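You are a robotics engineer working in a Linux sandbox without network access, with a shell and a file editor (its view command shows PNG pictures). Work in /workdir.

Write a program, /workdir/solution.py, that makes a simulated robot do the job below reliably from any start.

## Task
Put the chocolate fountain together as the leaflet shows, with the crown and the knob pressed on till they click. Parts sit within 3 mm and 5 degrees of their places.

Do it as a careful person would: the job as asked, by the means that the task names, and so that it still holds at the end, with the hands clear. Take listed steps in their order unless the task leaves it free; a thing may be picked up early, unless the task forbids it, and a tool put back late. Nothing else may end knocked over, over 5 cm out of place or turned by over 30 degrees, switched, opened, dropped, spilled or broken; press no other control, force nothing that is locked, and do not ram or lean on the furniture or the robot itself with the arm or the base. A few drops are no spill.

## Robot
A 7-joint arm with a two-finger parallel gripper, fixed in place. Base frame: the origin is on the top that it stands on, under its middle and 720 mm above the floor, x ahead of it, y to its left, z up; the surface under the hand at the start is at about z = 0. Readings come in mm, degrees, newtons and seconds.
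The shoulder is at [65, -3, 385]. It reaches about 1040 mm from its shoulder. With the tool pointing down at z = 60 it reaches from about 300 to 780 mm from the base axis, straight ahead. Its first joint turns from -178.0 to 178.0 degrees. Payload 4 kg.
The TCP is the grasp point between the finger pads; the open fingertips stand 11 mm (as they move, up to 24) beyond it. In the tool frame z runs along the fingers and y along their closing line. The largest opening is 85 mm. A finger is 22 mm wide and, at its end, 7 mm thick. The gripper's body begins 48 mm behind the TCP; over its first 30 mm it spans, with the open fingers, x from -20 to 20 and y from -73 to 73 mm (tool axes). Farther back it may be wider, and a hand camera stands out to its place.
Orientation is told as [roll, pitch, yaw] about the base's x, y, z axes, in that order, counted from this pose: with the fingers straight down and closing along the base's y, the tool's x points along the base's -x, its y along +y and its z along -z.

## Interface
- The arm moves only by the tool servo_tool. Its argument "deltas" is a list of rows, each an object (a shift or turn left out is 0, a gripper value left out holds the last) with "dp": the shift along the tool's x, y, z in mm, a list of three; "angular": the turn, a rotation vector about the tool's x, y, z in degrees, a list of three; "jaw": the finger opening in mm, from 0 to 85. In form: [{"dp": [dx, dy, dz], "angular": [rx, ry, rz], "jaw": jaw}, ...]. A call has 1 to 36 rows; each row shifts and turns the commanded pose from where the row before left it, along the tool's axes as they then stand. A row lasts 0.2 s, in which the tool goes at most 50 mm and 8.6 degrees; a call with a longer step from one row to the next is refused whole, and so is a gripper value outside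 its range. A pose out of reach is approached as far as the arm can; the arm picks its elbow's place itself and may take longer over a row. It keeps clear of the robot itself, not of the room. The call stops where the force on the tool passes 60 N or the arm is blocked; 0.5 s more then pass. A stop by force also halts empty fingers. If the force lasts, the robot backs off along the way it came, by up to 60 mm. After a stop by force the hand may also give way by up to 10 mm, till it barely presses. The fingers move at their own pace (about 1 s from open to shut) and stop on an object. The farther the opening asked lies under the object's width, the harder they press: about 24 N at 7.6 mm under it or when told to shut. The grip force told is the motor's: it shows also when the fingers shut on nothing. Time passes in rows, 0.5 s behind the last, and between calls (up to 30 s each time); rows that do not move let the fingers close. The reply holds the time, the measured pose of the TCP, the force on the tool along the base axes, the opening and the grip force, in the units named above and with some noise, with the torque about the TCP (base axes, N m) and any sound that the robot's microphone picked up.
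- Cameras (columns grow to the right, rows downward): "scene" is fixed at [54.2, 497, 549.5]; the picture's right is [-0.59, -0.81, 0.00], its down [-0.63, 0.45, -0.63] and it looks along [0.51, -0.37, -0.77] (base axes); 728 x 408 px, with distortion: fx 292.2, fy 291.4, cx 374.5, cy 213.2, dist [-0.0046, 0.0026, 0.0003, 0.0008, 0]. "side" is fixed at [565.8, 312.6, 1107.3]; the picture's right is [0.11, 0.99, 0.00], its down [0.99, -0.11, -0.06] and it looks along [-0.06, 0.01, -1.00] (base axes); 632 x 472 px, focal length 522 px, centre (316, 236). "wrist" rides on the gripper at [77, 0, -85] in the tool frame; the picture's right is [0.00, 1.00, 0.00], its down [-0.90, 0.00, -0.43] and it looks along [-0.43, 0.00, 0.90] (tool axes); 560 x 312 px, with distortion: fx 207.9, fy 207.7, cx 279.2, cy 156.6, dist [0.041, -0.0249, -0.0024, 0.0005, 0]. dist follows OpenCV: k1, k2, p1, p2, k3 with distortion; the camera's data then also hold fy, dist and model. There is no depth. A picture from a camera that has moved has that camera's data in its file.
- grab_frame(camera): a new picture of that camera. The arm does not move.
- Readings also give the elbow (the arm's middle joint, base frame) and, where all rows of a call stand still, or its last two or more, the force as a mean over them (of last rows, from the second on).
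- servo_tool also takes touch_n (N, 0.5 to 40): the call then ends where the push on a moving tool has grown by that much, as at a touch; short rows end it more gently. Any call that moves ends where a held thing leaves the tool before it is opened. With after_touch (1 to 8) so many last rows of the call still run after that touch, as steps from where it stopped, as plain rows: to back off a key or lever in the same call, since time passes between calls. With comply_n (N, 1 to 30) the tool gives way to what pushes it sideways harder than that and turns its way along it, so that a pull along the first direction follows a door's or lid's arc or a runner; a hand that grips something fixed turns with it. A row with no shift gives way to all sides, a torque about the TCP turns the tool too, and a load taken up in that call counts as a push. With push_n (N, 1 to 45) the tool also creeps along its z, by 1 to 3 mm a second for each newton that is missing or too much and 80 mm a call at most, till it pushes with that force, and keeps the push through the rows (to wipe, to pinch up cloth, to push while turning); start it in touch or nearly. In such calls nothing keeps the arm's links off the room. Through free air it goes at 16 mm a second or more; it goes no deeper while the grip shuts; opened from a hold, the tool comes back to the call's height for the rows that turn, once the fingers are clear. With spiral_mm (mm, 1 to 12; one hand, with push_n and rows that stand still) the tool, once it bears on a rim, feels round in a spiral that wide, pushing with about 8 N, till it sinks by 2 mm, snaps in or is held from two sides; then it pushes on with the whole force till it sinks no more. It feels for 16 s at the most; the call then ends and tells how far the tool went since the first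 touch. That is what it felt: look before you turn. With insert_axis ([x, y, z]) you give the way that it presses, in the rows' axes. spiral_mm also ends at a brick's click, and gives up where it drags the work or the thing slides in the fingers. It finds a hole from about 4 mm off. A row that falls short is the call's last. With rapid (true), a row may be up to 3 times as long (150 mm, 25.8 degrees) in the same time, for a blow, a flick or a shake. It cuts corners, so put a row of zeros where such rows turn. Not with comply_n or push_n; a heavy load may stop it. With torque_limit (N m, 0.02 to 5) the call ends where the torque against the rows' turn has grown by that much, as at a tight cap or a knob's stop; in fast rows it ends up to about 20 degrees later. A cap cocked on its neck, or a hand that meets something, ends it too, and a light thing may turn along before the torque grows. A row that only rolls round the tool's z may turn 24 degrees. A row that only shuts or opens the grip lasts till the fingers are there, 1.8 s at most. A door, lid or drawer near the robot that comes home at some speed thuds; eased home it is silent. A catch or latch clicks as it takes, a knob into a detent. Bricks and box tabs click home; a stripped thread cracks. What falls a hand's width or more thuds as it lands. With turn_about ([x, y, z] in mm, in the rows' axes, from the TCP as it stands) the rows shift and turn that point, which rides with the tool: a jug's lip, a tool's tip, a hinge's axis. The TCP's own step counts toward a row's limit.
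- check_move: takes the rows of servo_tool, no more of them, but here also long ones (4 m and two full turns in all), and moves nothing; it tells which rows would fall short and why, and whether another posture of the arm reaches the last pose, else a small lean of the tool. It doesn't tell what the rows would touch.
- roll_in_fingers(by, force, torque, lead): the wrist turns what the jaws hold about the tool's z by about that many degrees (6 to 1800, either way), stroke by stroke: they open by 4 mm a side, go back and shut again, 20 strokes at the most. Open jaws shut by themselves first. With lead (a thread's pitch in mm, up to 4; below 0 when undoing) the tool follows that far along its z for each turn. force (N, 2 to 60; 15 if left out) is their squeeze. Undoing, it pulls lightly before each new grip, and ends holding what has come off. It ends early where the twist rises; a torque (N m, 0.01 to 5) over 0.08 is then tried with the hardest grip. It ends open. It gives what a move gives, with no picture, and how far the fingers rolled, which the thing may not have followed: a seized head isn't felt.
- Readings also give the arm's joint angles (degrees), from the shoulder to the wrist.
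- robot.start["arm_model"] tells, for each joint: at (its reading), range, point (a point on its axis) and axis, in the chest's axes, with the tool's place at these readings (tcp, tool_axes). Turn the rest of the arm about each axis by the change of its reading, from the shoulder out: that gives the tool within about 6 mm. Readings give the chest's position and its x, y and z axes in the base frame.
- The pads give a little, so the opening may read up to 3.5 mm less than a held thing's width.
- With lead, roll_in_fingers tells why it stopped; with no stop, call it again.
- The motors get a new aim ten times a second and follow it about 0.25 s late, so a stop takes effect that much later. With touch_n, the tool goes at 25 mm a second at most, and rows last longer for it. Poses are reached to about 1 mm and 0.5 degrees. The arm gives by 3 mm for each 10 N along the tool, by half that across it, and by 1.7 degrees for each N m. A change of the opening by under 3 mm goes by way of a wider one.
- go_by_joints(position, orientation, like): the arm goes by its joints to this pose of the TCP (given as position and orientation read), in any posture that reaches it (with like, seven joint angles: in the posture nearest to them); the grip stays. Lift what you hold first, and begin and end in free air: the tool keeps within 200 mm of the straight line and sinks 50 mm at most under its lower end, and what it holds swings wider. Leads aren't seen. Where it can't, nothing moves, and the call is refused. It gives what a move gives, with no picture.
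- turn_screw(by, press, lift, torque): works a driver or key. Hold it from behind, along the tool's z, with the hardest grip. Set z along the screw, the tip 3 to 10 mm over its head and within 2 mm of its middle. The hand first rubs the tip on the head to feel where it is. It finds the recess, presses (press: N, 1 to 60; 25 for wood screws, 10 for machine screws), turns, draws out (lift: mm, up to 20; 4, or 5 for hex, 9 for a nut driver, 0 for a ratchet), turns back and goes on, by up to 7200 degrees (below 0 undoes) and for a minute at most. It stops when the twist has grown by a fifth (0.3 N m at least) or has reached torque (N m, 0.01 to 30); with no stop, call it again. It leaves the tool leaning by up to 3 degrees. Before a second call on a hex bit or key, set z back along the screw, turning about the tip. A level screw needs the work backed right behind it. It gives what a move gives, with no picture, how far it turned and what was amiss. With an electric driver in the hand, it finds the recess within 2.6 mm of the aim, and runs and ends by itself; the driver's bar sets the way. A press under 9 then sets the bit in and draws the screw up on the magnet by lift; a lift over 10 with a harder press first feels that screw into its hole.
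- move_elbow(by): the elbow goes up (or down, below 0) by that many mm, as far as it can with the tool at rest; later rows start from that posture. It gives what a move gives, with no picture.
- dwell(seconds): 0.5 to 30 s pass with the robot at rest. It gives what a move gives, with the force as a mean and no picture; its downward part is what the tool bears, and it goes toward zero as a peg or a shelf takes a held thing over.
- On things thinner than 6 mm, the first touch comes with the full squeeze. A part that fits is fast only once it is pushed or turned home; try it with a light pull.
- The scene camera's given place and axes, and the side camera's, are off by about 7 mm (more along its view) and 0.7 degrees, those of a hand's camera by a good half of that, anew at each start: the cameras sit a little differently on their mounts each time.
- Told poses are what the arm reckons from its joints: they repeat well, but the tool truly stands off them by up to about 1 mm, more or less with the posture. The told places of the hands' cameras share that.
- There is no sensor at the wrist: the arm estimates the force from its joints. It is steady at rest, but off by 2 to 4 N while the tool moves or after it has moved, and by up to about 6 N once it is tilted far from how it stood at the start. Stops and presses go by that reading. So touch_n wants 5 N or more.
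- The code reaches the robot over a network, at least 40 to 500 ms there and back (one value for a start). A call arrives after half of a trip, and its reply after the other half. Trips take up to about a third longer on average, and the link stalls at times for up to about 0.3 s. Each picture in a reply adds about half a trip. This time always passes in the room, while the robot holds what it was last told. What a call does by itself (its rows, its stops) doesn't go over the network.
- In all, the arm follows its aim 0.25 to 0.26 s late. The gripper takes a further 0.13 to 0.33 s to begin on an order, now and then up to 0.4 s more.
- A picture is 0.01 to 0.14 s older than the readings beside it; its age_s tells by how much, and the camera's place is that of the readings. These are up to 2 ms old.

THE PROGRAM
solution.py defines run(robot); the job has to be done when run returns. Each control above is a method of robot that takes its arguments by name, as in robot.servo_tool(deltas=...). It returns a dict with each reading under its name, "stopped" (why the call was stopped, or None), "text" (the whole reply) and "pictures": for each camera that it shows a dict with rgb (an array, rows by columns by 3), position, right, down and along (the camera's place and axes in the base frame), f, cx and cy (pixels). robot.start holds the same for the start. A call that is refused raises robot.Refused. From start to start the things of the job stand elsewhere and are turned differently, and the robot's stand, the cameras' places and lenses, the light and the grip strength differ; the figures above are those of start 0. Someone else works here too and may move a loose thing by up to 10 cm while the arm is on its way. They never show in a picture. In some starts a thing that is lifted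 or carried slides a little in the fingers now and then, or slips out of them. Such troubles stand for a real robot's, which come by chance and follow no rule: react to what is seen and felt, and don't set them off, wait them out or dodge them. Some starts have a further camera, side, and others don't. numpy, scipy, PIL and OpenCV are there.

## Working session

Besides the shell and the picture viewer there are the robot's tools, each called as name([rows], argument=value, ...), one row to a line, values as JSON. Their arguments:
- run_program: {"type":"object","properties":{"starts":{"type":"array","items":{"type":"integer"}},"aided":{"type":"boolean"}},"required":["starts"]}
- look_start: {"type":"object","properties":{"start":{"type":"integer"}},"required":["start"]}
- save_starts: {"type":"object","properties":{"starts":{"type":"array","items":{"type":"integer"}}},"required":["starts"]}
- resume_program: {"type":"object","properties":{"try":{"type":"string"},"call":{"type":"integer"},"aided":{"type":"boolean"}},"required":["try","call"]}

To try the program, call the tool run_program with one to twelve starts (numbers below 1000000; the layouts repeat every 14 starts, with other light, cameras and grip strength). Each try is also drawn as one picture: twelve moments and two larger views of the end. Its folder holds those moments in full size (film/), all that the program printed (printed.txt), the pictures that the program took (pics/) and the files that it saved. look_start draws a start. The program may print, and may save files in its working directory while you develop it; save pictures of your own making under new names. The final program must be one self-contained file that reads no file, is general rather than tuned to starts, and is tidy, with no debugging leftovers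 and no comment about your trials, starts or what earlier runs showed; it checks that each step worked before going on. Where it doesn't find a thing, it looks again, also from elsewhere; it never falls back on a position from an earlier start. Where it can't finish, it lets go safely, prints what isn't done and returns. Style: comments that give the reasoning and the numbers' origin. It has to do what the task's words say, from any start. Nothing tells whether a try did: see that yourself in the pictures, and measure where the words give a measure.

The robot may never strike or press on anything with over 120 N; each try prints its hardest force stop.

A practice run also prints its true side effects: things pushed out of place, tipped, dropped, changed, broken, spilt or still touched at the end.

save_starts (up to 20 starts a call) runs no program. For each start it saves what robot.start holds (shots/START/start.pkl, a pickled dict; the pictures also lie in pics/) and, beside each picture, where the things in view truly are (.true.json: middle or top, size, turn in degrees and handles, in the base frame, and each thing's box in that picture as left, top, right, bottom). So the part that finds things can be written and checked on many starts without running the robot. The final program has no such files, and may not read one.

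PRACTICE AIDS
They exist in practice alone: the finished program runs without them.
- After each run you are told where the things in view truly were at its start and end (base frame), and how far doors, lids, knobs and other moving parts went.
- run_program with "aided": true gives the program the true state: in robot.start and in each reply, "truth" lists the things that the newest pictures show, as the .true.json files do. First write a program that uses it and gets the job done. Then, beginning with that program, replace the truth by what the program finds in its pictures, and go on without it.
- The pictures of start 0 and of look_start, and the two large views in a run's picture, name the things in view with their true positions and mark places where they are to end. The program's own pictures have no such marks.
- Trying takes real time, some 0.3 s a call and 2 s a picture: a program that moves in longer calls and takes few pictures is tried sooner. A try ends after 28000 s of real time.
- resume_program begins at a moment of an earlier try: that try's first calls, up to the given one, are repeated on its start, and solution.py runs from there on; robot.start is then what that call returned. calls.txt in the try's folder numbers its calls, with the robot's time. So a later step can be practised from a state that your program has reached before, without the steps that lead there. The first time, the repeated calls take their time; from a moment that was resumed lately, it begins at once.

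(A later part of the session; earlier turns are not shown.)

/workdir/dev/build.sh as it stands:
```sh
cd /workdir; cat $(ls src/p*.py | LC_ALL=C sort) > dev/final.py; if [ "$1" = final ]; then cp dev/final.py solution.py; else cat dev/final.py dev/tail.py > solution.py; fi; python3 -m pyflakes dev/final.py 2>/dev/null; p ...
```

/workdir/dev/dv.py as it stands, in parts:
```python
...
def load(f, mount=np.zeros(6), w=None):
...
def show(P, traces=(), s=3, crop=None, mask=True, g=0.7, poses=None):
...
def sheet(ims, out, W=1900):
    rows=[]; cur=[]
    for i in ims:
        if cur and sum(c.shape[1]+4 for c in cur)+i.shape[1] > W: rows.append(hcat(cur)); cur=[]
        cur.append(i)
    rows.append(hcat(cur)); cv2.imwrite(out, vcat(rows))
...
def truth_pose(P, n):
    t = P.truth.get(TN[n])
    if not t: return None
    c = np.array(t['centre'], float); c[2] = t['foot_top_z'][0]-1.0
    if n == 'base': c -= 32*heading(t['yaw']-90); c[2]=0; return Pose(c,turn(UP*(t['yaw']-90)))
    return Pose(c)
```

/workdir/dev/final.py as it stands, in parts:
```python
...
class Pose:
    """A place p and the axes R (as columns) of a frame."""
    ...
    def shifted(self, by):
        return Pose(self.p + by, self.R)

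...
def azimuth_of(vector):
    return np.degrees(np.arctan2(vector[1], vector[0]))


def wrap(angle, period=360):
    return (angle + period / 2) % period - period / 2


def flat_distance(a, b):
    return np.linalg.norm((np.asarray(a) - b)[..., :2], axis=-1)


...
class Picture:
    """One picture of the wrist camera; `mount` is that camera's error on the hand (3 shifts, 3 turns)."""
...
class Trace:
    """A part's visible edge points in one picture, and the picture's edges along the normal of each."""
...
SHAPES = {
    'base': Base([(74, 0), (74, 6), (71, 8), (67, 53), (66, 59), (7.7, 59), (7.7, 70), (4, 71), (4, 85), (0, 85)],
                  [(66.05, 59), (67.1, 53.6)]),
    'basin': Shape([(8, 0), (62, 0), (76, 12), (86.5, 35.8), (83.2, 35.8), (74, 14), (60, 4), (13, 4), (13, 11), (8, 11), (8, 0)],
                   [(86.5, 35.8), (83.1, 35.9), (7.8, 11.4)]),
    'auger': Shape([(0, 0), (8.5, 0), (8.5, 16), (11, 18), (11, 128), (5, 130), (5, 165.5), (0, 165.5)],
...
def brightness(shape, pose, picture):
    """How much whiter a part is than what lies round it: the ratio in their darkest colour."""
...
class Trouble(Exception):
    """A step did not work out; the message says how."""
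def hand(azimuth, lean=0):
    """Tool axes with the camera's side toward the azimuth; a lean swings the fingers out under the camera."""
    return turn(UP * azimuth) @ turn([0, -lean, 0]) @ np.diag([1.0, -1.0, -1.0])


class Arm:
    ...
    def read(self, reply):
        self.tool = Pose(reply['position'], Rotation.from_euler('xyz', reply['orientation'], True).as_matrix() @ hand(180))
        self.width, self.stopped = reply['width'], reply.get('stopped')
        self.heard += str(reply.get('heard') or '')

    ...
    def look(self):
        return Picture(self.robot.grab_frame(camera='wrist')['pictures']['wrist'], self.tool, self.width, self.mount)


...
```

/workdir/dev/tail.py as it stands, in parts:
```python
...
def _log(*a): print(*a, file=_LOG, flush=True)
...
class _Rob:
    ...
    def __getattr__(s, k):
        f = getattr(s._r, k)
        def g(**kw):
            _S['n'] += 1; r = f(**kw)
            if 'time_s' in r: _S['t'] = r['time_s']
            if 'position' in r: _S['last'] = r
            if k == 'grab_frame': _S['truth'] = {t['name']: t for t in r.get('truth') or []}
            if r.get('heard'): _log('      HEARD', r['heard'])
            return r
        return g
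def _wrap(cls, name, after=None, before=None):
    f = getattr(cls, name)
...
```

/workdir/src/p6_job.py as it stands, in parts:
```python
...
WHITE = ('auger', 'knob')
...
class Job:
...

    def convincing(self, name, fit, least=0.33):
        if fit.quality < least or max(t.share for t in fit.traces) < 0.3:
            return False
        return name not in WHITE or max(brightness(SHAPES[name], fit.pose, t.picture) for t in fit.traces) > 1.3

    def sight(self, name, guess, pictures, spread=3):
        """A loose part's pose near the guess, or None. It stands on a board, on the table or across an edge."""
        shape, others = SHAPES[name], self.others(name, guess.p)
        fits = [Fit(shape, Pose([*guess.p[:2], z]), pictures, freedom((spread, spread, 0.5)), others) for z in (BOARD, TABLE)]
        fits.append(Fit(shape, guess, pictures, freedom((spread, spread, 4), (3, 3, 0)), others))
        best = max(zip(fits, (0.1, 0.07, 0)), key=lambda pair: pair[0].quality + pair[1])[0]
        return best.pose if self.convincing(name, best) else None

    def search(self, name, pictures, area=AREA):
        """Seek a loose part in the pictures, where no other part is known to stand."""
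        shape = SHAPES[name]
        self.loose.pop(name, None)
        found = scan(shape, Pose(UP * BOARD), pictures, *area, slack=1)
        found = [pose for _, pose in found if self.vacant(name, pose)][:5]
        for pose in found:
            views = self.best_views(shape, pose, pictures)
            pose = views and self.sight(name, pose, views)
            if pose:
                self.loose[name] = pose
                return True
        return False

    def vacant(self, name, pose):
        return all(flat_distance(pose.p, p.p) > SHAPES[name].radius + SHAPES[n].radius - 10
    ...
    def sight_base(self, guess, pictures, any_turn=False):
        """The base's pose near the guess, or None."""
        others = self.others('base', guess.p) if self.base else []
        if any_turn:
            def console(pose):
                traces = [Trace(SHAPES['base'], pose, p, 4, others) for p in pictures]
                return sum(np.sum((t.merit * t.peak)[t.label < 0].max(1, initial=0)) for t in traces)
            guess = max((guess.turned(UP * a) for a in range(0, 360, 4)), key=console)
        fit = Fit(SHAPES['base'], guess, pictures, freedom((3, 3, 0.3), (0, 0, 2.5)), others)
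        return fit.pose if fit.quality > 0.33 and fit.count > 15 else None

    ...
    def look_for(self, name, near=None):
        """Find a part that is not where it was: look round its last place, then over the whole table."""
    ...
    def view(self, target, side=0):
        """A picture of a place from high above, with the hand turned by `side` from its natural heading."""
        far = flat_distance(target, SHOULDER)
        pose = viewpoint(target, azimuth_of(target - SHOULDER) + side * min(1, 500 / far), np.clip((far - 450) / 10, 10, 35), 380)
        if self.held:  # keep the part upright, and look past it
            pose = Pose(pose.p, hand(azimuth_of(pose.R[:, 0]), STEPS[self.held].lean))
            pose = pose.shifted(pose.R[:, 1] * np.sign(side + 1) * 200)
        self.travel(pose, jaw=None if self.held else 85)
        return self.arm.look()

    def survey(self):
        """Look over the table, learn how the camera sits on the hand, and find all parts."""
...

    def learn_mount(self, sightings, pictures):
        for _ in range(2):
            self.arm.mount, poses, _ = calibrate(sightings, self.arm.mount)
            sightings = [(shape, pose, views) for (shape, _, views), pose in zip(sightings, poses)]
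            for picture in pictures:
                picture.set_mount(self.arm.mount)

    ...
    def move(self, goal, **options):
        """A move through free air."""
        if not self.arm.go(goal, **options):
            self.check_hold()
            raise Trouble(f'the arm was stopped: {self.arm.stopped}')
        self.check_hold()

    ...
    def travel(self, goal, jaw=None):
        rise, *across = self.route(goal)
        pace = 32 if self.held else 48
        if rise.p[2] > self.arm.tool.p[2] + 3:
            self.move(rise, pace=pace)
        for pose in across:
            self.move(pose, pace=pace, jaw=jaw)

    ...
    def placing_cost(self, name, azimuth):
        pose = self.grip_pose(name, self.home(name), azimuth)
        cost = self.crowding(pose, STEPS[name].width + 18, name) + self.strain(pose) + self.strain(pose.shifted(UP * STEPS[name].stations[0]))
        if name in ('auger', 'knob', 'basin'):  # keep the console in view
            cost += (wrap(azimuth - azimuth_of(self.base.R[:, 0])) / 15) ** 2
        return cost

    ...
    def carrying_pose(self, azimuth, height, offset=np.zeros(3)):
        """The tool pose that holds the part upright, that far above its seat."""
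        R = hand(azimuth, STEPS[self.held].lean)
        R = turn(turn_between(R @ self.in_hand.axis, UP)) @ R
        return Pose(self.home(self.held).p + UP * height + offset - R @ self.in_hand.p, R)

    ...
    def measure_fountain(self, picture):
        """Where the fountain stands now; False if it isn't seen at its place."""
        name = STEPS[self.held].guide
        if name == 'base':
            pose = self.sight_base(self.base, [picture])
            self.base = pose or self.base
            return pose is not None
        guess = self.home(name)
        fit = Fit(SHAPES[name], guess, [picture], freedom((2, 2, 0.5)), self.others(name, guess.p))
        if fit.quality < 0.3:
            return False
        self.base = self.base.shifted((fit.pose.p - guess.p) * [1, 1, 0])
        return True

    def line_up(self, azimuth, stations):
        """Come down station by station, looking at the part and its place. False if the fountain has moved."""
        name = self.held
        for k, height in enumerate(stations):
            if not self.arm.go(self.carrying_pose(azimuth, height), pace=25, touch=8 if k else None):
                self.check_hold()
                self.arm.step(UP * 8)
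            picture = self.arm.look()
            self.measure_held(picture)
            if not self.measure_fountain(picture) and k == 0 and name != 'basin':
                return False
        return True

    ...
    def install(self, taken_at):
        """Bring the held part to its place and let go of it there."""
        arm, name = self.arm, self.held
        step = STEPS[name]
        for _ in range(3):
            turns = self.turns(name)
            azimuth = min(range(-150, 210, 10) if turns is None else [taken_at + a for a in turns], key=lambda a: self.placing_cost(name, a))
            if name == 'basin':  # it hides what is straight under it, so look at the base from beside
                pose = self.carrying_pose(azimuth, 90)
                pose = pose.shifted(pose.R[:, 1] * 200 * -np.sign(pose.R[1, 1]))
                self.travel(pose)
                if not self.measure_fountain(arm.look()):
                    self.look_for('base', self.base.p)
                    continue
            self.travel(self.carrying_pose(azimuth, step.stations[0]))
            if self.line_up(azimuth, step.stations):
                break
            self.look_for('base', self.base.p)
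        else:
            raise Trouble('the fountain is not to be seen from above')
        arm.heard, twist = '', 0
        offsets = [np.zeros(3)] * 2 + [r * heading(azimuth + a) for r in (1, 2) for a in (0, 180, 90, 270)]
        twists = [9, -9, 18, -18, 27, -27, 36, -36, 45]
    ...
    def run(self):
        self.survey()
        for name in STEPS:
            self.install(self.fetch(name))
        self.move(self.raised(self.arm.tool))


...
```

```bash
cd /workdir; for s in 8 11 3; do echo == $s; grep -B7 -A14 'LOOK_FOR' runs/011_start$s/log.txt | grep -E 'fit|LOOK' | cut -c1-180; done
```

```text
== 8
      fit smallest tier [175] q0.42 n121 sh1.00 [322.8 707.9 -0.7] tilt[0.0 0.0] d[0.6 -0.8 0.0] TRUE[324.0 710.0] z[9.0, 34.0] yaw3.0 tilt0
      fit smallest tier [175] q0.42 n122 sh1.00 [322.5 707.7 5.0] tilt[0.8 1.8] d[0.3 -0.9 -3.0] TRUE[324.0 710.0] z[9.0, 34.0] yaw3.0 tilt0
  #177 LOOK
      fit smallest tier [177] q0.15 n240 sh1.00 [323.0 706.7 8.0] tilt[0.0 0.0] d[0.6 -1.0 -0.0] TRUE[312.0 660.0] z[9.0, 34.0] yaw5.0 tilt0
      fit smallest tier [177] q0.13 n231 sh1.00 [323.8 708.8 -0.8] tilt[0.0 0.0] d[1.4 1.2 -0.1] TRUE[312.0 660.0] z[9.0, 34.0] yaw5.0 tilt0
      fit smallest tier [177] q0.14 n242 sh1.00 [323.6 710.0 9.1] tilt[0.5 -0.3] d[1.1 2.4 1.2] TRUE[312.0 660.0] z[9.0, 34.0] yaw5.0 tilt0
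LOOK_FOR smallest tier
  #180 LOOK
      fit smallest tier [180] q0.31 n125 sh1.00 [314.2 660.6 8.0] tilt[0.0 0.0] d[1.2 -0.1 -0.0] TRUE[312.0 660.0] z[9.0, 34.0] yaw5.0 tilt0
      fit smallest tier [180] q0.39 n121 sh1.00 [312.9 660.8 -0.7] tilt[0.0 0.0] d[-0.1 0.1 -0.0] TRUE[312.0 660.0] z[9.0, 34.0] yaw5.0 tilt0
      fit smallest tier [180] q0.39 n123 sh1.00 [312.8 661.0 2.6] tilt[-2.9 -3.0] d[-0.2 0.3 -5.4] TRUE[312.0 660.0] z[9.0, 34.0] yaw5.0 tilt0
  #183 LOOK
      fit smallest tier [183] q0.34 n125 sh1.00 [313.2 663.9 8.0] tilt[0.0 0.0] d[0.4 3.1 -0.0] TRUE[312.0 660.0] z[9.0, 34.0] yaw5.0 tilt0
      fit smallest tier [183] q0.37 n121 sh1.00 [313.1 661.1 -0.7] tilt[0.0 0.0] d[0.2 0.3 -0.0] TRUE[312.0 660.0] z[9.0, 34.0] yaw5.0 tilt0
      fit smallest tier [183] q0.46 n119 sh1.00 [311.8 661.9 -5.9] tilt[-1.7 -0.4] d[-1.1 1.1 -5.1] TRUE[312.0 660.0] z[9.0, 34.0] yaw5.0 tilt0
  #185 LOOK
      fit smallest tier [185] q0.60 n256 sh0.98 [311.1 660.2 7.9] tilt[0.0 0.0] d[-0.7 -1.6 -0.1] TRUE[312.0 660.0] z[9.0, 34.0] yaw5.0 tilt0
      fit knob [229, 231] q0.82 n79 sh1.00 [510.2 164.4 8.9] tilt[-3.4 -0.5] d[-0.1 0.0 -0.1] TRUE[510.0 164.0] z[9.0, 28.0] yaw0.0 tilt0
  #234 LOOK
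      fit knob [234] q0.50 n68 sh1.00 [509.6 164.2 7.9] tilt[0.0 0.0] d[0.4 -0.1 -0.1] TRUE[510.0 164.0] z[9.0, 28.0] yaw0.0 tilt0
      fit knob [234] q0.22 n65 sh1.00 [506.5 164.3 -0.6] tilt[0.0 0.0] d[-2.7 0.1 0.1] TRUE[510.0 164.0] z[9.0, 28.0] yaw0.0 tilt0
      fit knob [234] q0.58 n68 sh1.00 [510.0 164.1 8.1] tilt[-3.0 -0.5] d[0.8 -0.1 -0.1] TRUE[510.0 164.0] z[9.0, 28.0] yaw0.0 tilt0
LOOK_FOR knob
  #237 LOOK
      fit knob [237] q0.74 n25 sh1.00 [508.3 164.3 8.0] tilt[0.0 0.0] d[0.1 -0.9 0.0] TRUE[510.0 164.0] z[9.0, 28.0] yaw0.0 tilt0
      fit knob [237] q0.68 n25 sh1.00 [506.2 163.4 -0.7] tilt[0.0 0.0] d[-2.1 -1.8 0.0] TRUE[510.0 164.0] z[9.0, 28.0] yaw0.0 tilt0
      fit knob [237] q0.75 n25 sh1.00 [508.6 164.5 8.6] tilt[-0.4 -0.3] d[0.4 -0.8 0.6] TRUE[510.0 164.0] z[9.0, 28.0] yaw0.0 tilt0
  #240 LOOK
      fit knob [240] q0.80 n24 sh1.00 [508.8 164.4 8.0] tilt[0.0 0.0] d[0.5 0.1 0.0] TRUE[510.0 164.0] z[9.0, 28.0] yaw0.0 tilt0
      fit knob [240] q0.68 n25 sh1.00 [506.4 164.4 -0.7] tilt[0.0 0.0] d[-1.9 0.1 0.0] TRUE[510.0 164.0] z[9.0, 28.0] yaw0.0 tilt0
      fit knob [240] q0.79 n25 sh1.00 [509.3 164.4 8.8] tilt[-0.9 -0.0] d[0.9 0.1 0.7] TRUE[510.0 164.0] z[9.0, 28.0] yaw0.0 tilt0
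  #242 LOOK
      fit knob [242] q0.73 n52 sh1.00 [509.3 164.2 8.1] tilt[0.0 0.0] d[0.5 -0.2 0.1] TRUE[510.0 164.0] z[9.0, 28.0] yaw0.0 tilt0
      fit knob [240, 242] q0.81 n79 sh1.00 [510.3 164.4 8.7] tilt[-3.3 -0.7] d[-0.3 -0.0 -0.4] TRUE[510.0 164.0] z[9.0, 28.0] yaw0.0 tilt0
  #245 LOOK
      fit knob [245] q0.48 n68 sh1.00 [509.6 164.1 8.0] tilt[0.0 0.0] d[0.2 -0.1 0.0] TRUE[510.0 164.0] z[9.0, 28.0] yaw0.0 tilt0
      fit knob [245] q0.27 n66 sh1.00 [510.0 165.1 -0.7] tilt[0.0 0.0] d[0.6 0.8 -0.0] TRUE[510.0 164.0] z[9.0, 28.0] yaw0.0 tilt0
      fit knob [245] q0.57 n68 sh1.00 [510.1 164.1 8.3] tilt[-2.9 -0.4] d[0.7 -0.1 0.1] TRUE[510.0 164.0] z[9.0, 28.0] yaw0.0 tilt0
LOOK_FOR knob
  #248 LOOK
      fit knob [248] q0.75 n25 sh1.00 [508.6 164.3 8.0] tilt[0.0 0.0] d[0.2 -0.9 0.0] TRUE[510.0 164.0] z[9.0, 28.0] yaw0.0 tilt0
      fit knob [248] q0.71 n25 sh1.00 [506.5 163.5 -0.7] tilt[0.0 0.0] d[-1.9 -1.8 0.0] TRUE[510.0 164.0] z[9.0, 28.0] yaw0.0 tilt0
      fit knob [248] q0.76 n25 sh1.00 [508.9 164.6 8.5] tilt[-0.6 -0.5] d[0.5 -0.6 0.5] TRUE[510.0 164.0] z[9.0, 28.0] yaw0.0 tilt0
  #251 LOOK
      fit knob [251] q0.76 n25 sh1.00 [508.6 164.2 8.0] tilt[0.0 0.0] d[0.1 -0.1 0.0] TRUE[510.0 164.0] z[9.0, 28.0] yaw0.0 tilt0
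      fit knob [251] q0.73 n25 sh1.00 [506.0 164.0 -0.7] tilt[0.0 0.0] d[-2.6 -0.3 0.0] TRUE[510.0 164.0] z[9.0, 28.0] yaw0.0 tilt0
      fit knob [251] q0.76 n25 sh1.00 [509.1 164.4 8.5] tilt[-0.9 -0.1] d[0.5 0.0 0.5] TRUE[510.0 164.0] z[9.0, 28.0] yaw0.0 tilt0
  #253 LOOK
      fit knob [253] q0.74 n52 sh1.00 [509.3 164.6 8.1] tilt[0.0 0.0] d[0.6 0.4 0.1] TRUE[510.0 164.0] z[9.0, 28.0] yaw0.0 tilt0
== 11
      fit auger [51, 53] q0.74 n85 sh1.00 [500.0 35.5 7.2] tilt[-0.3 -0.1] d[0.3 -0.0 -0.8] TRUE[500.0 36.0] z[9.0, 175.0] yaw0.0 tilt0
  #56 LOOK
      fit auger [56] q0.66 n60 sh1.00 [500.0 35.7 8.1] tilt[0.0 0.0] d[0.3 0.3 0.1] TRUE[500.0 36.0] z[9.0, 175.0] yaw0.0 tilt0
      fit auger [56] q0.52 n60 sh1.00 [498.2 35.3 -0.7] tilt[0.0 0.0] d[-1.5 -0.2 0.0] TRUE[500.0 36.0] z[9.0, 175.0] yaw0.0 tilt0
      fit auger [56] q0.71 n61 sh1.00 [499.8 35.7 6.8] tilt[-0.4 -0.1] d[0.2 0.2 -1.3] TRUE[500.0 36.0] z[9.0, 175.0] yaw0.0 tilt0
LOOK_FOR auger
  #59 LOOK
      fit auger [59] q0.71 n43 sh1.00 [499.5 35.6 8.0] tilt[0.0 0.0] d[-1.1 -0.9 0.0] TRUE[500.0 36.0] z[9.0, 175.0] yaw0.0 tilt0
      fit auger [59] q0.47 n43 sh1.00 [498.5 35.7 -0.7] tilt[0.0 0.0] d[-2.2 -0.8 0.0] TRUE[500.0 36.0] z[9.0, 175.0] yaw0.0 tilt0
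      fit auger [59] q0.74 n43 sh1.00 [500.3 35.9 8.3] tilt[-0.3 -0.1] d[-0.3 -0.6 0.3] TRUE[500.0 36.0] z[9.0, 175.0] yaw0.0 tilt0
  #62 LOOK
      fit auger [62] q0.70 n38 sh1.00 [499.3 35.6 8.0] tilt[0.0 0.0] d[-0.2 0.0 0.0] TRUE[500.0 36.0] z[9.0, 175.0] yaw0.0 tilt0
      fit auger [62] q0.67 n38 sh1.00 [496.2 34.8 -0.6] tilt[0.0 0.0] d[-3.3 -0.8 0.1] TRUE[500.0 36.0] z[9.0, 175.0] yaw0.0 tilt0
      fit auger [62] q0.71 n38 sh1.00 [498.4 35.4 8.4] tilt[0.4 0.1] d[-1.2 -0.2 0.4] TRUE[500.0 36.0] z[9.0, 175.0] yaw0.0 tilt0
      fit tower [62] q0.68 n149 sh1.00 [500.3 -35.3 8.0] tilt[0.0 0.0] d[0.0 0.2 0.0] TRUE[501.0 -35.0] z[9.0, 174.0] yaw0.0 tilt0
      fit tower [62] q0.47 n145 sh1.00 [498.7 -37.4 -0.6] tilt[0.0 0.0] d[-1.6 -1.9 0.1] TRUE[501.0 -35.0] z[9.0, 174.0] yaw0.0 tilt0
      fit tower [62] q0.69 n149 sh1.00 [500.2 -35.2 7.9] tilt[0.0 -0.1] d[-0.1 0.4 -0.0] TRUE[501.0 -35.0] z[9.0, 174.0] yaw0.0 tilt0
== 3
      fit small tier [149] q0.45 n147 sh1.00 [481.9 591.1 -0.7] tilt[0.0 0.0] d[-0.7 -0.6 -0.0] TRUE[484.0 592.0] z[9.0, 34.0] yaw0.0 tilt0
      fit small tier [149] q0.52 n149 sh1.00 [483.6 591.6 12.2] tilt[-0.6 -1.4] d[1.0 -0.0 4.1] TRUE[484.0 592.0] z[9.0, 34.0] yaw0.0 tilt0
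  #151 LOOK
      fit small tier [151] q0.05 n273 sh1.00 [481.5 592.6 8.0] tilt[0.0 0.0] d[-1.8 1.0 0.0] TRUE[434.0 605.0] z[9.0, 34.0] yaw0.0 tilt0
      fit small tier [151] q0.06 n259 sh0.96 [484.7 589.6 -0.7] tilt[0.0 0.0] d[1.4 -2.1 -0.0] TRUE[434.0 605.0] z[9.0, 34.0] yaw0.0 tilt0
      fit small tier [151] q0.06 n270 sh0.99 [481.5 591.7 10.6] tilt[-0.7 -0.8] d[-1.8 0.0 2.5] TRUE[434.0 605.0] z[9.0, 34.0] yaw0.0 tilt0
LOOK_FOR small tier
  #154 LOOK
      fit small tier [154] q0.55 n149 sh1.00 [433.9 604.5 8.1] tilt[0.0 0.0] d[-0.3 -2.2 0.1] TRUE[434.0 605.0] z[9.0, 34.0] yaw0.0 tilt0
      fit small tier [154] q0.49 n147 sh1.00 [431.7 603.9 -0.7] tilt[0.0 0.0] d[-2.6 -2.8 0.0] TRUE[434.0 605.0] z[9.0, 34.0] yaw0.0 tilt0
      fit small tier [154] q0.58 n150 sh1.00 [434.9 604.4 12.3] tilt[-0.5 0.3] d[0.6 -2.3 4.3] TRUE[434.0 605.0] z[9.0, 34.0] yaw0.0 tilt0
  #157 LOOK
      fit small tier [157] q0.47 n149 sh1.00 [433.6 604.5 8.1] tilt[0.0 0.0] d[-0.3 0.0 0.1] TRUE[434.0 605.0] z[9.0, 34.0] yaw0.0 tilt0
      fit small tier [157] q0.45 n146 sh1.00 [432.3 603.9 -0.7] tilt[0.0 0.0] d[-1.6 -0.6 -0.0] TRUE[434.0 605.0] z[9.0, 34.0] yaw0.0 tilt0
      fit small tier [157] q0.50 n149 sh1.00 [434.0 604.6 11.2] tilt[0.1 -1.7] d[0.1 0.1 3.1] TRUE[434.0 605.0] z[9.0, 34.0] yaw0.0 tilt0
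  #159 LOOK
      fit small tier [159] q0.53 n272 sh1.00 [434.3 604.7 8.2] tilt[0.0 0.0] d[0.6 0.2 0.2] TRUE[434.0 605.0] z[9.0, 34.0] yaw0.0 tilt0
```

```bash
cd /workdir; ls runs/011_start0/pics | head -30 | tr '\n' ' '; head -50 runs/011_start0/calls.txt | cut -c1-100 | tail -15; cat dev/dv.py | head -70
```

```text
000_scene.json 000_scene.png 000_side.json 000_side.png 000_wrist.json 000_wrist.png 004_wrist.json 004_wrist.png 007_wrist.json 007_wrist.png 010_wrist.json 010_wrist.png 012_wrist.json 012_wrist.png 015_wrist.json 015_wrist.png 019_wrist.json 019_wrist.png 024_wrist.json 024_wrist.png 029_wrist.json 029_wrist.png 034_wrist.json 034_wrist.png 037_wrist.json 037_wrist.png 041_wrist.json 041_wrist.png 047_wrist.json 047_wrist.png 36 90.6 s servo_tool
37 91.0 s grab_frame
38 93.8 s servo_tool
39 96.3 s servo_tool
40 96.7 s grab_frame
41 99.1 s servo_tool
42 102.1 s servo_tool
43 104.6 s servo_tool
44 105.7 s servo_tool
45 106.0 s grab_frame
46 108.2 s servo_tool
47 109.3 s servo_tool
48 110.4 s servo_tool
49 113.3 s servo_tool
50 115.8 s servo_tool
import pickle, glob, sys, os
for _f in sorted(glob.glob('/workdir/src/p[1-4]*.py')): exec(compile(open(_f).read(), _f, 'exec'))
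E0 = np.array([0.84,-2.34,1.59,-0.16,0.38,0.08])
def load(f, mount=np.zeros(6), w=None):
    d = pickle.load(open(f, 'rb'))
    pic = d['pic']
    if 'p' in d and 'R' in d: tool = Pose(d['p'], d['R'])
    else:
        M = np.array([pic['right'], pic['down'], pic['along']]).T
        Mt = np.array([[0,1,0],[-0.9,0,-0.43],[-0.43,0,0.9]]).T; Mt/=np.linalg.norm(Mt,axis=0)
        R = M@Mt.T; tool = Pose(pic['position']-R@[76.7,-0.2,-83.7], R)
    P = Picture(pic, tool, w or d.get('w') or 85, mount); P.raw = pic['rgb']; P.truth = {t['name']: t for t in d.get('truth') or []}; P.name = f.split('/')[-1][:-4]
    return P
def show(P, traces=(), s=3, crop=None, mask=True, g=0.7, poses=None):
    im = cv2.resize((255*(P.raw[:,:,::-1]/255.)**g).astype(np.uint8), None, fx=s, fy=s, interpolation=cv2.INTER_CUBIC)
    if mask:
        m = cv2.resize(P.free, None, fx=s, fy=s, interpolation=cv2.INTER_NEAREST)
        cs,_ = cv2.findContours(m, cv2.RETR_LIST, cv2.CHAIN_APPROX_SIMPLE); cv2.drawContours(im, cs, -1, (0,200,255), 1)
    for t in traces:
        if not len(t.uv): continue
        off, m = t.match(np.zeros(len(t.uv)), 1.0)
        for (u,v),o,mm in zip(t.uv,off,m):
            cv2.circle(im, (int(((u+.5)*s-.5)*16), int(((v+.5)*s-.5)*16)), 20, (0,255,0) if mm>0.3 and abs(o)<0.8 else (0,0,255), -1, cv2.LINE_AA, 4)
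    if crop == 'auto' and any(len(t.uv) for t in traces):
        uv = np.concatenate([t.uv for t in traces]); a = np.maximum(uv.min(0)-10,0).astype(int); b = (uv.max(0)+10).astype(int)
        im = im[a[1]*s:b[1]*s, a[0]*s:b[0]*s]
    im = im[::-1, ::-1].copy(); cv2.putText(im, P.name, (4,14), 0, 0.5, (0,255,255), 1)
    return im
def hcat(ims):
    h = max(i.shape[0] for i in ims); return np.hstack([np.pad(i, ((0, h - i.shape[0]), (0, 4), (0, 0))) for i in ims])
def vcat(ims):
    w = max(i.shape[1] for i in ims); return np.vstack([np.pad(i, ((0, 4), (0, w - i.shape[1]), (0, 0))) for i in ims])
def sheet(ims, out, W=1900):
    rows=[]; cur=[]
    for i in ims:
        if cur and sum(c.shape[1]+4 for c in cur)+i.shape[1] > W: rows.append(hcat(cur)); cur=[]
        cur.append(i)
    rows.append(hcat(cur)); cv2.imwrite(out, vcat(rows))
TN = {'base':'chocolate fountain base','basin':'fountain basin','auger':'fountain auger','tower':'fountain tower','largest tier':'largest fountain tier','large tier':'large fountain tier','small tier':'small fountain tier','smallest tier':'smallest fountain tier','crown':'fountain crown','knob':'control knob'}
def truth_pose(P, n):
    t = P.truth.get(TN[n])
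    if not t: return None
    c = np.array(t['centre'], float); c[2] = t['foot_top_z'][0]-1.0
    if n == 'base': c -= 32*heading(t['yaw']-90); c[2]=0; return Pose(c,turn(UP*(t['yaw']-90)))
    return Pose(c)
```

```bash
cd /workdir; cat runs/011_start0/pics/041_wrist.json; cat >> dev/dv.py <<'E'
import json
class Run:
    """Pictures of a logged run, by call number."""
    def __init__(s, d):
        s.d = d if d.startswith('/') else '/workdir/runs/' + d
        s.meta = pickle.load(open(s.d + '/meta.pkl', 'rb'))
        files = sorted(f for f in glob.glob(s.d + '/pics/*_wrist.png') if not f.endswith('000_wrist.png'))
        files.sort(key=lambda f: int(os.path.basename(f).split('_')[0]))
        assert len(files) >= len(s.meta), (len(files), len(s.meta))
        s.files = {m['n']: f for m, f in zip(s.meta, files)}; s.by = {m['n']: m for m in s.meta}
        s.mount = s.meta[-1]['mount']
    def __getitem__(s, n):
        m = s.by[n]; f = s.files[n]; pic = json.load(open(f[:-3] + 'json'))
        pic = pic.get('camera_data', pic); pic['rgb'] = cv2.imread(f)[:, :, ::-1].copy()
        P = Picture(pic, Pose(*m['tool']), m['w'], s.mount); P.raw = pic['rgb']; P.truth = {t['name']: t for t in m['truth']}; P.name = f'{os.path.basename(s.d)} {n}'; P.m = m
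        return P
E
cat > dev/a1.py <<'E'
exec(open('/workdir/dev/dv.py').read())
r = Run('011_start0')
ims=[]
for n in (37,40,70,93):
    P=r[n]; t=truth_pose(P,'base')
    ims.append(show(P,[Trace(SHAPES['base'],t,P,2)] if n<50 else [],s=2))
sheet(ims,'/workdir/v/a.png',W=2300)
E
python3 dev/a1.py
```

```text
{"position": [444.4, 68.9, 120.1], "right": [0.1654, -0.9862, 0.0051], "down": [-0.8898, -0.1471, 0.4319], "along": [-0.4252, -0.076, -0.9019], "f": 207.9, "cx": 279.2, "cy": 156.6, "fy": 207.7, "dist": [0.041, -0.0249, -0.0024, 0.0005, 0], "model": "radial", "age_s": 0.041}
```

View /workdir/v/a.png

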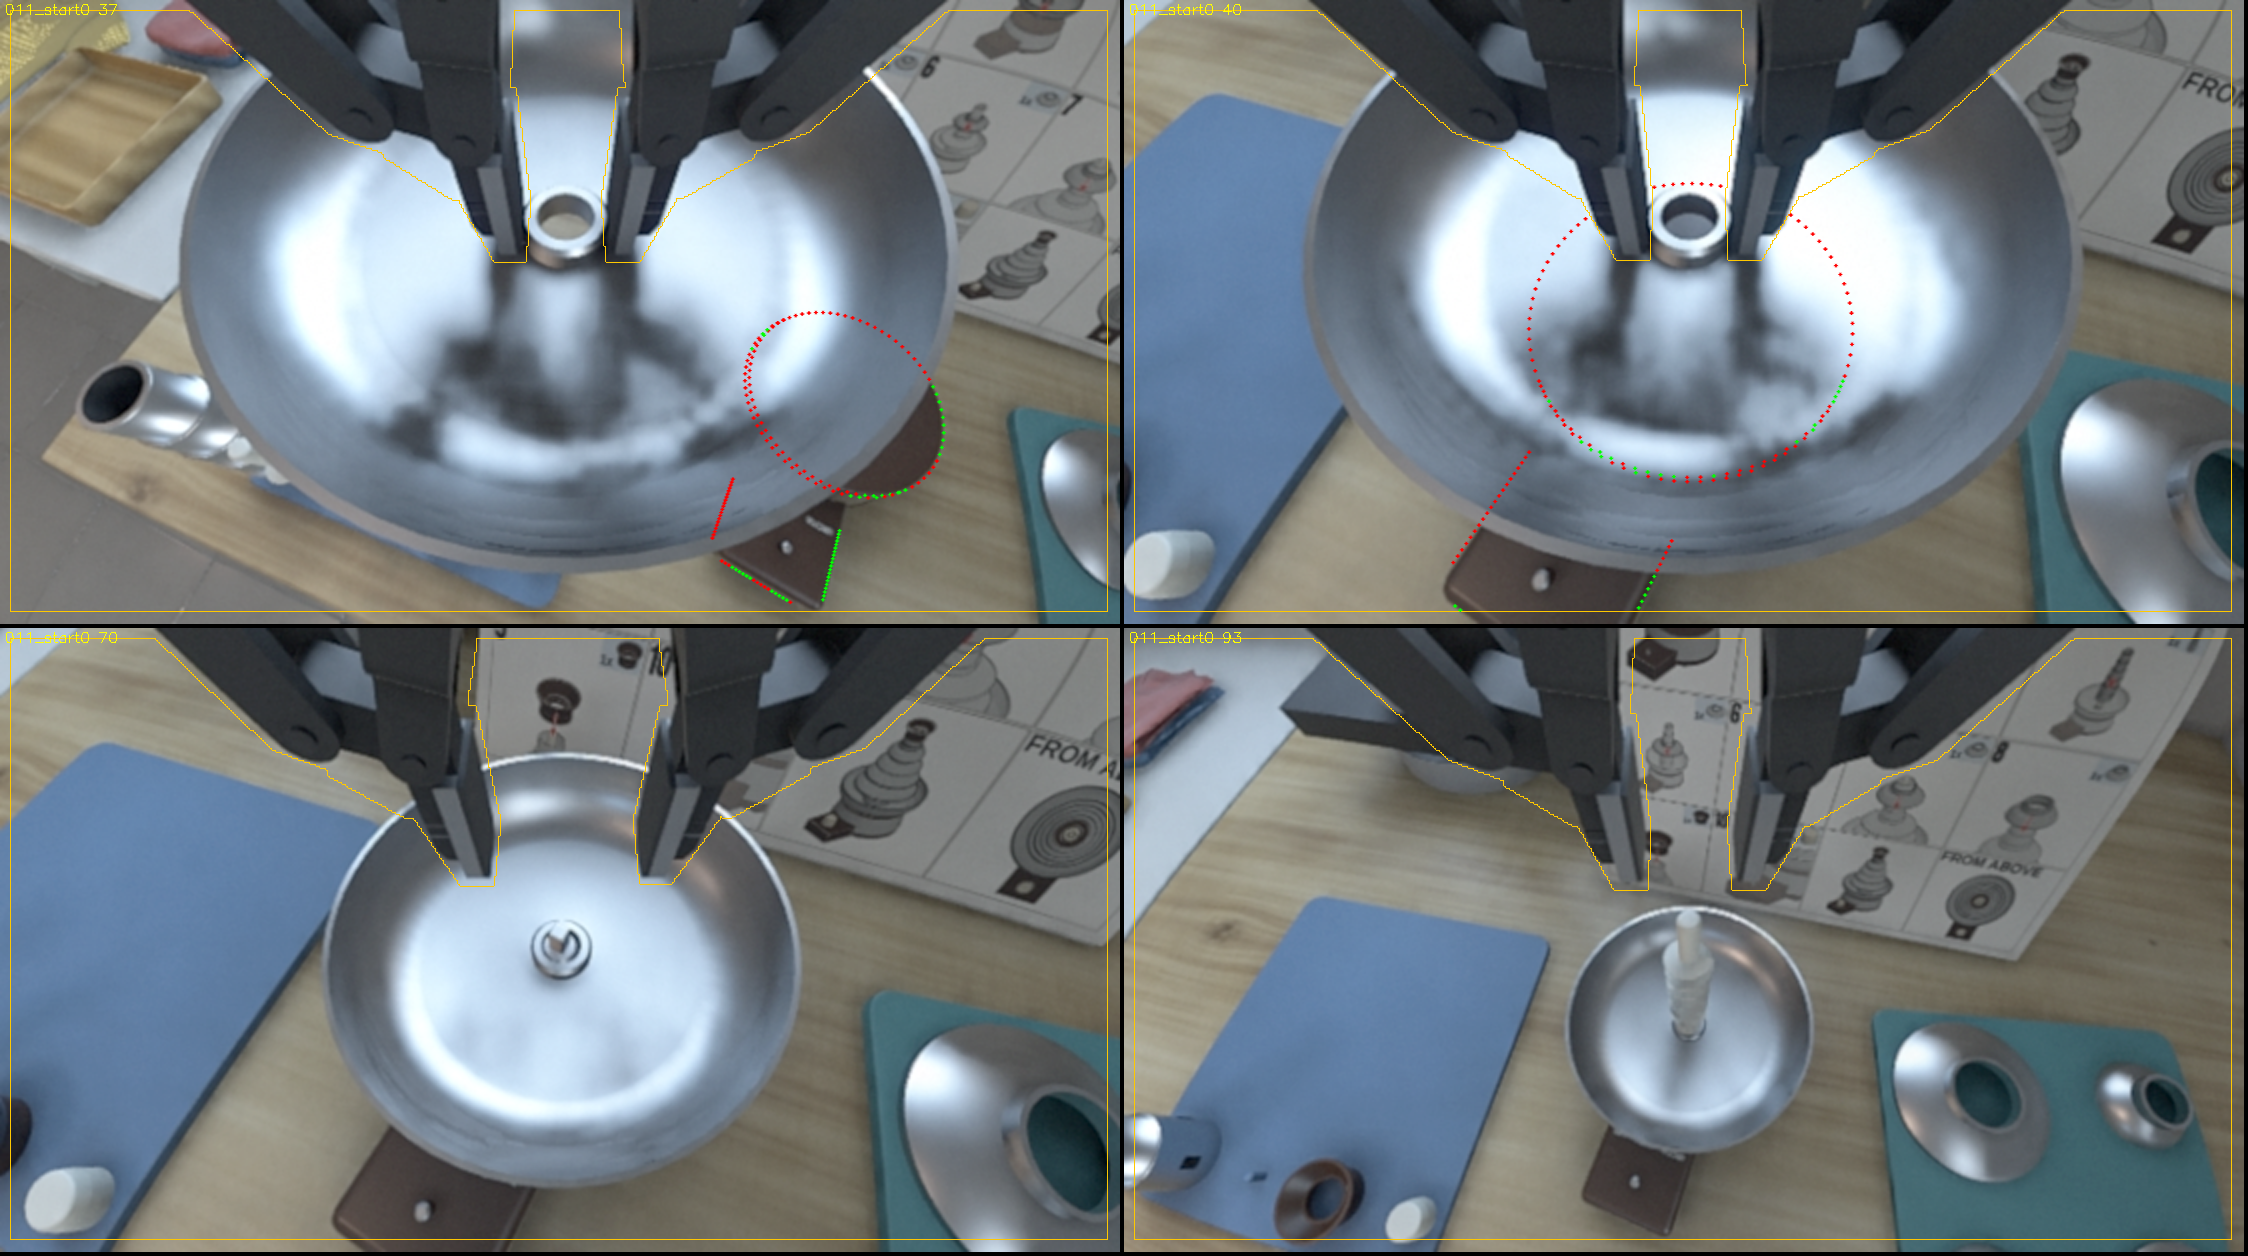

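```bash
cd /workdir; python3 - <<'E'
import re
f='src/p6_job.py'; s=open(f).read()
s=s.replace('''    def convincing(self, name, fit, least=0.33):
        if fit.quality < least or max(t.share for t in fit.traces) < 0.3:
            return False
        return name not in WHITE or max(brightness(SHAPES[name], fit.pose, t.picture) for t in fit.traces) > 1.3

''','')
s=s.replace("return best.pose if self.convincing(name, best) else None","return best.pose if best.quality > 0.33 and max(t.share for t in best.traces) > 0.3 else None")
s=s.replace('''            if pose:
                self.loose[name] = pose
                return True
        return False

    def vacant''','''            if pose and (name not in WHITE or max(brightness(shape, pose, view) for view in views) > 1.3):
                self.loose[name] = pose
                return True
        return False

    def vacant''')
s=s.replace('''            pose = self.sight_base(self.base, [picture])
            self.base = pose or self.base
            return pose is not None
''','''            pose = self.sight_base(self.base, [picture])
            if self.held == 'basin':  # it leaves only the console's tip to be seen: enough for a check
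                return pose is not None and flat_distance(pose.p, self.base.p) < 5
            self.base = pose or self.base
            return pose is not None
''')
s=s.replace("if not self.measure_fountain(picture) and k == 0 and name != 'basin':","if not self.measure_fountain(picture) and k == 0:")
s=s.replace('''            if name == 'basin':  # it hides what is straight under it, so look at the base from beside
                pose = self.carrying_pose(azimuth, 90)
                pose = pose.shifted(pose.R[:, 1] * 200 * -np.sign(pose.R[1, 1]))
                self.travel(pose)
                if not self.measure_fountain(arm.look()):
                    self.look_for('base', self.base.p)
                    continue
''','')
s=s.replace("fit.quality > 0.33 and fit.count > 15","fit.quality > 0.33 and fit.count > 8")
s=s.replace('''        name = self.held
        for k, height in enumerate(stations):''','''        for k, height in enumerate(stations):''')
s=s.replace('''    def learn_mount(self''','''    def inspect_base(self):
        """Measure the base from close by while the hand is empty."""
        for _ in range(3):
            pose = Pose(self.base([25, 0, 160]), hand(azimuth_of(self.base.R[:, 0])))
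            self.travel(pose, jaw=85)
            self.move(pose)
            pose = self.sight_base(self.base, [self.arm.look()])
            if pose:
                self.base = pose
                return
            self.look_for('base', self.base.p)
        raise Trouble('the base is not to be seen from above')

    def learn_mount(self''')
s=s.replace('''        self.survey()
        for name''','''        self.survey()
        self.inspect_base()
        for name''')
s=s.replace("np.sign(side + 1) * 200)","np.sign(side + 1) * 280)")
s=s.replace("cost += (wrap(azimuth - azimuth_of(self.base.R[:, 0])) / 15) ** 2","cost += (wrap(azimuth - azimuth_of(self.base.R[:, 0])) / (15 if name != 'basin' else 5)) ** 2")
open(f,'w').write(s)
f='dev/tail.py'; s=open(f).read()
s=s.replace("if r.get('heard'): _log('      HEARD', r['heard'])","if r.get('heard'): _log('      HEARD', r['heard'])\n            if r.get('stopped') and 'changed by as much' not in r['stopped']: _log('      STOPPED', r['stopped'])")
s=s.replace("        return g\ndef _wrap","        return g\ndef _wrap")
open(f,'w').write(s)
E
bash dev/build.sh
```

```text
989 dev/final.py
```

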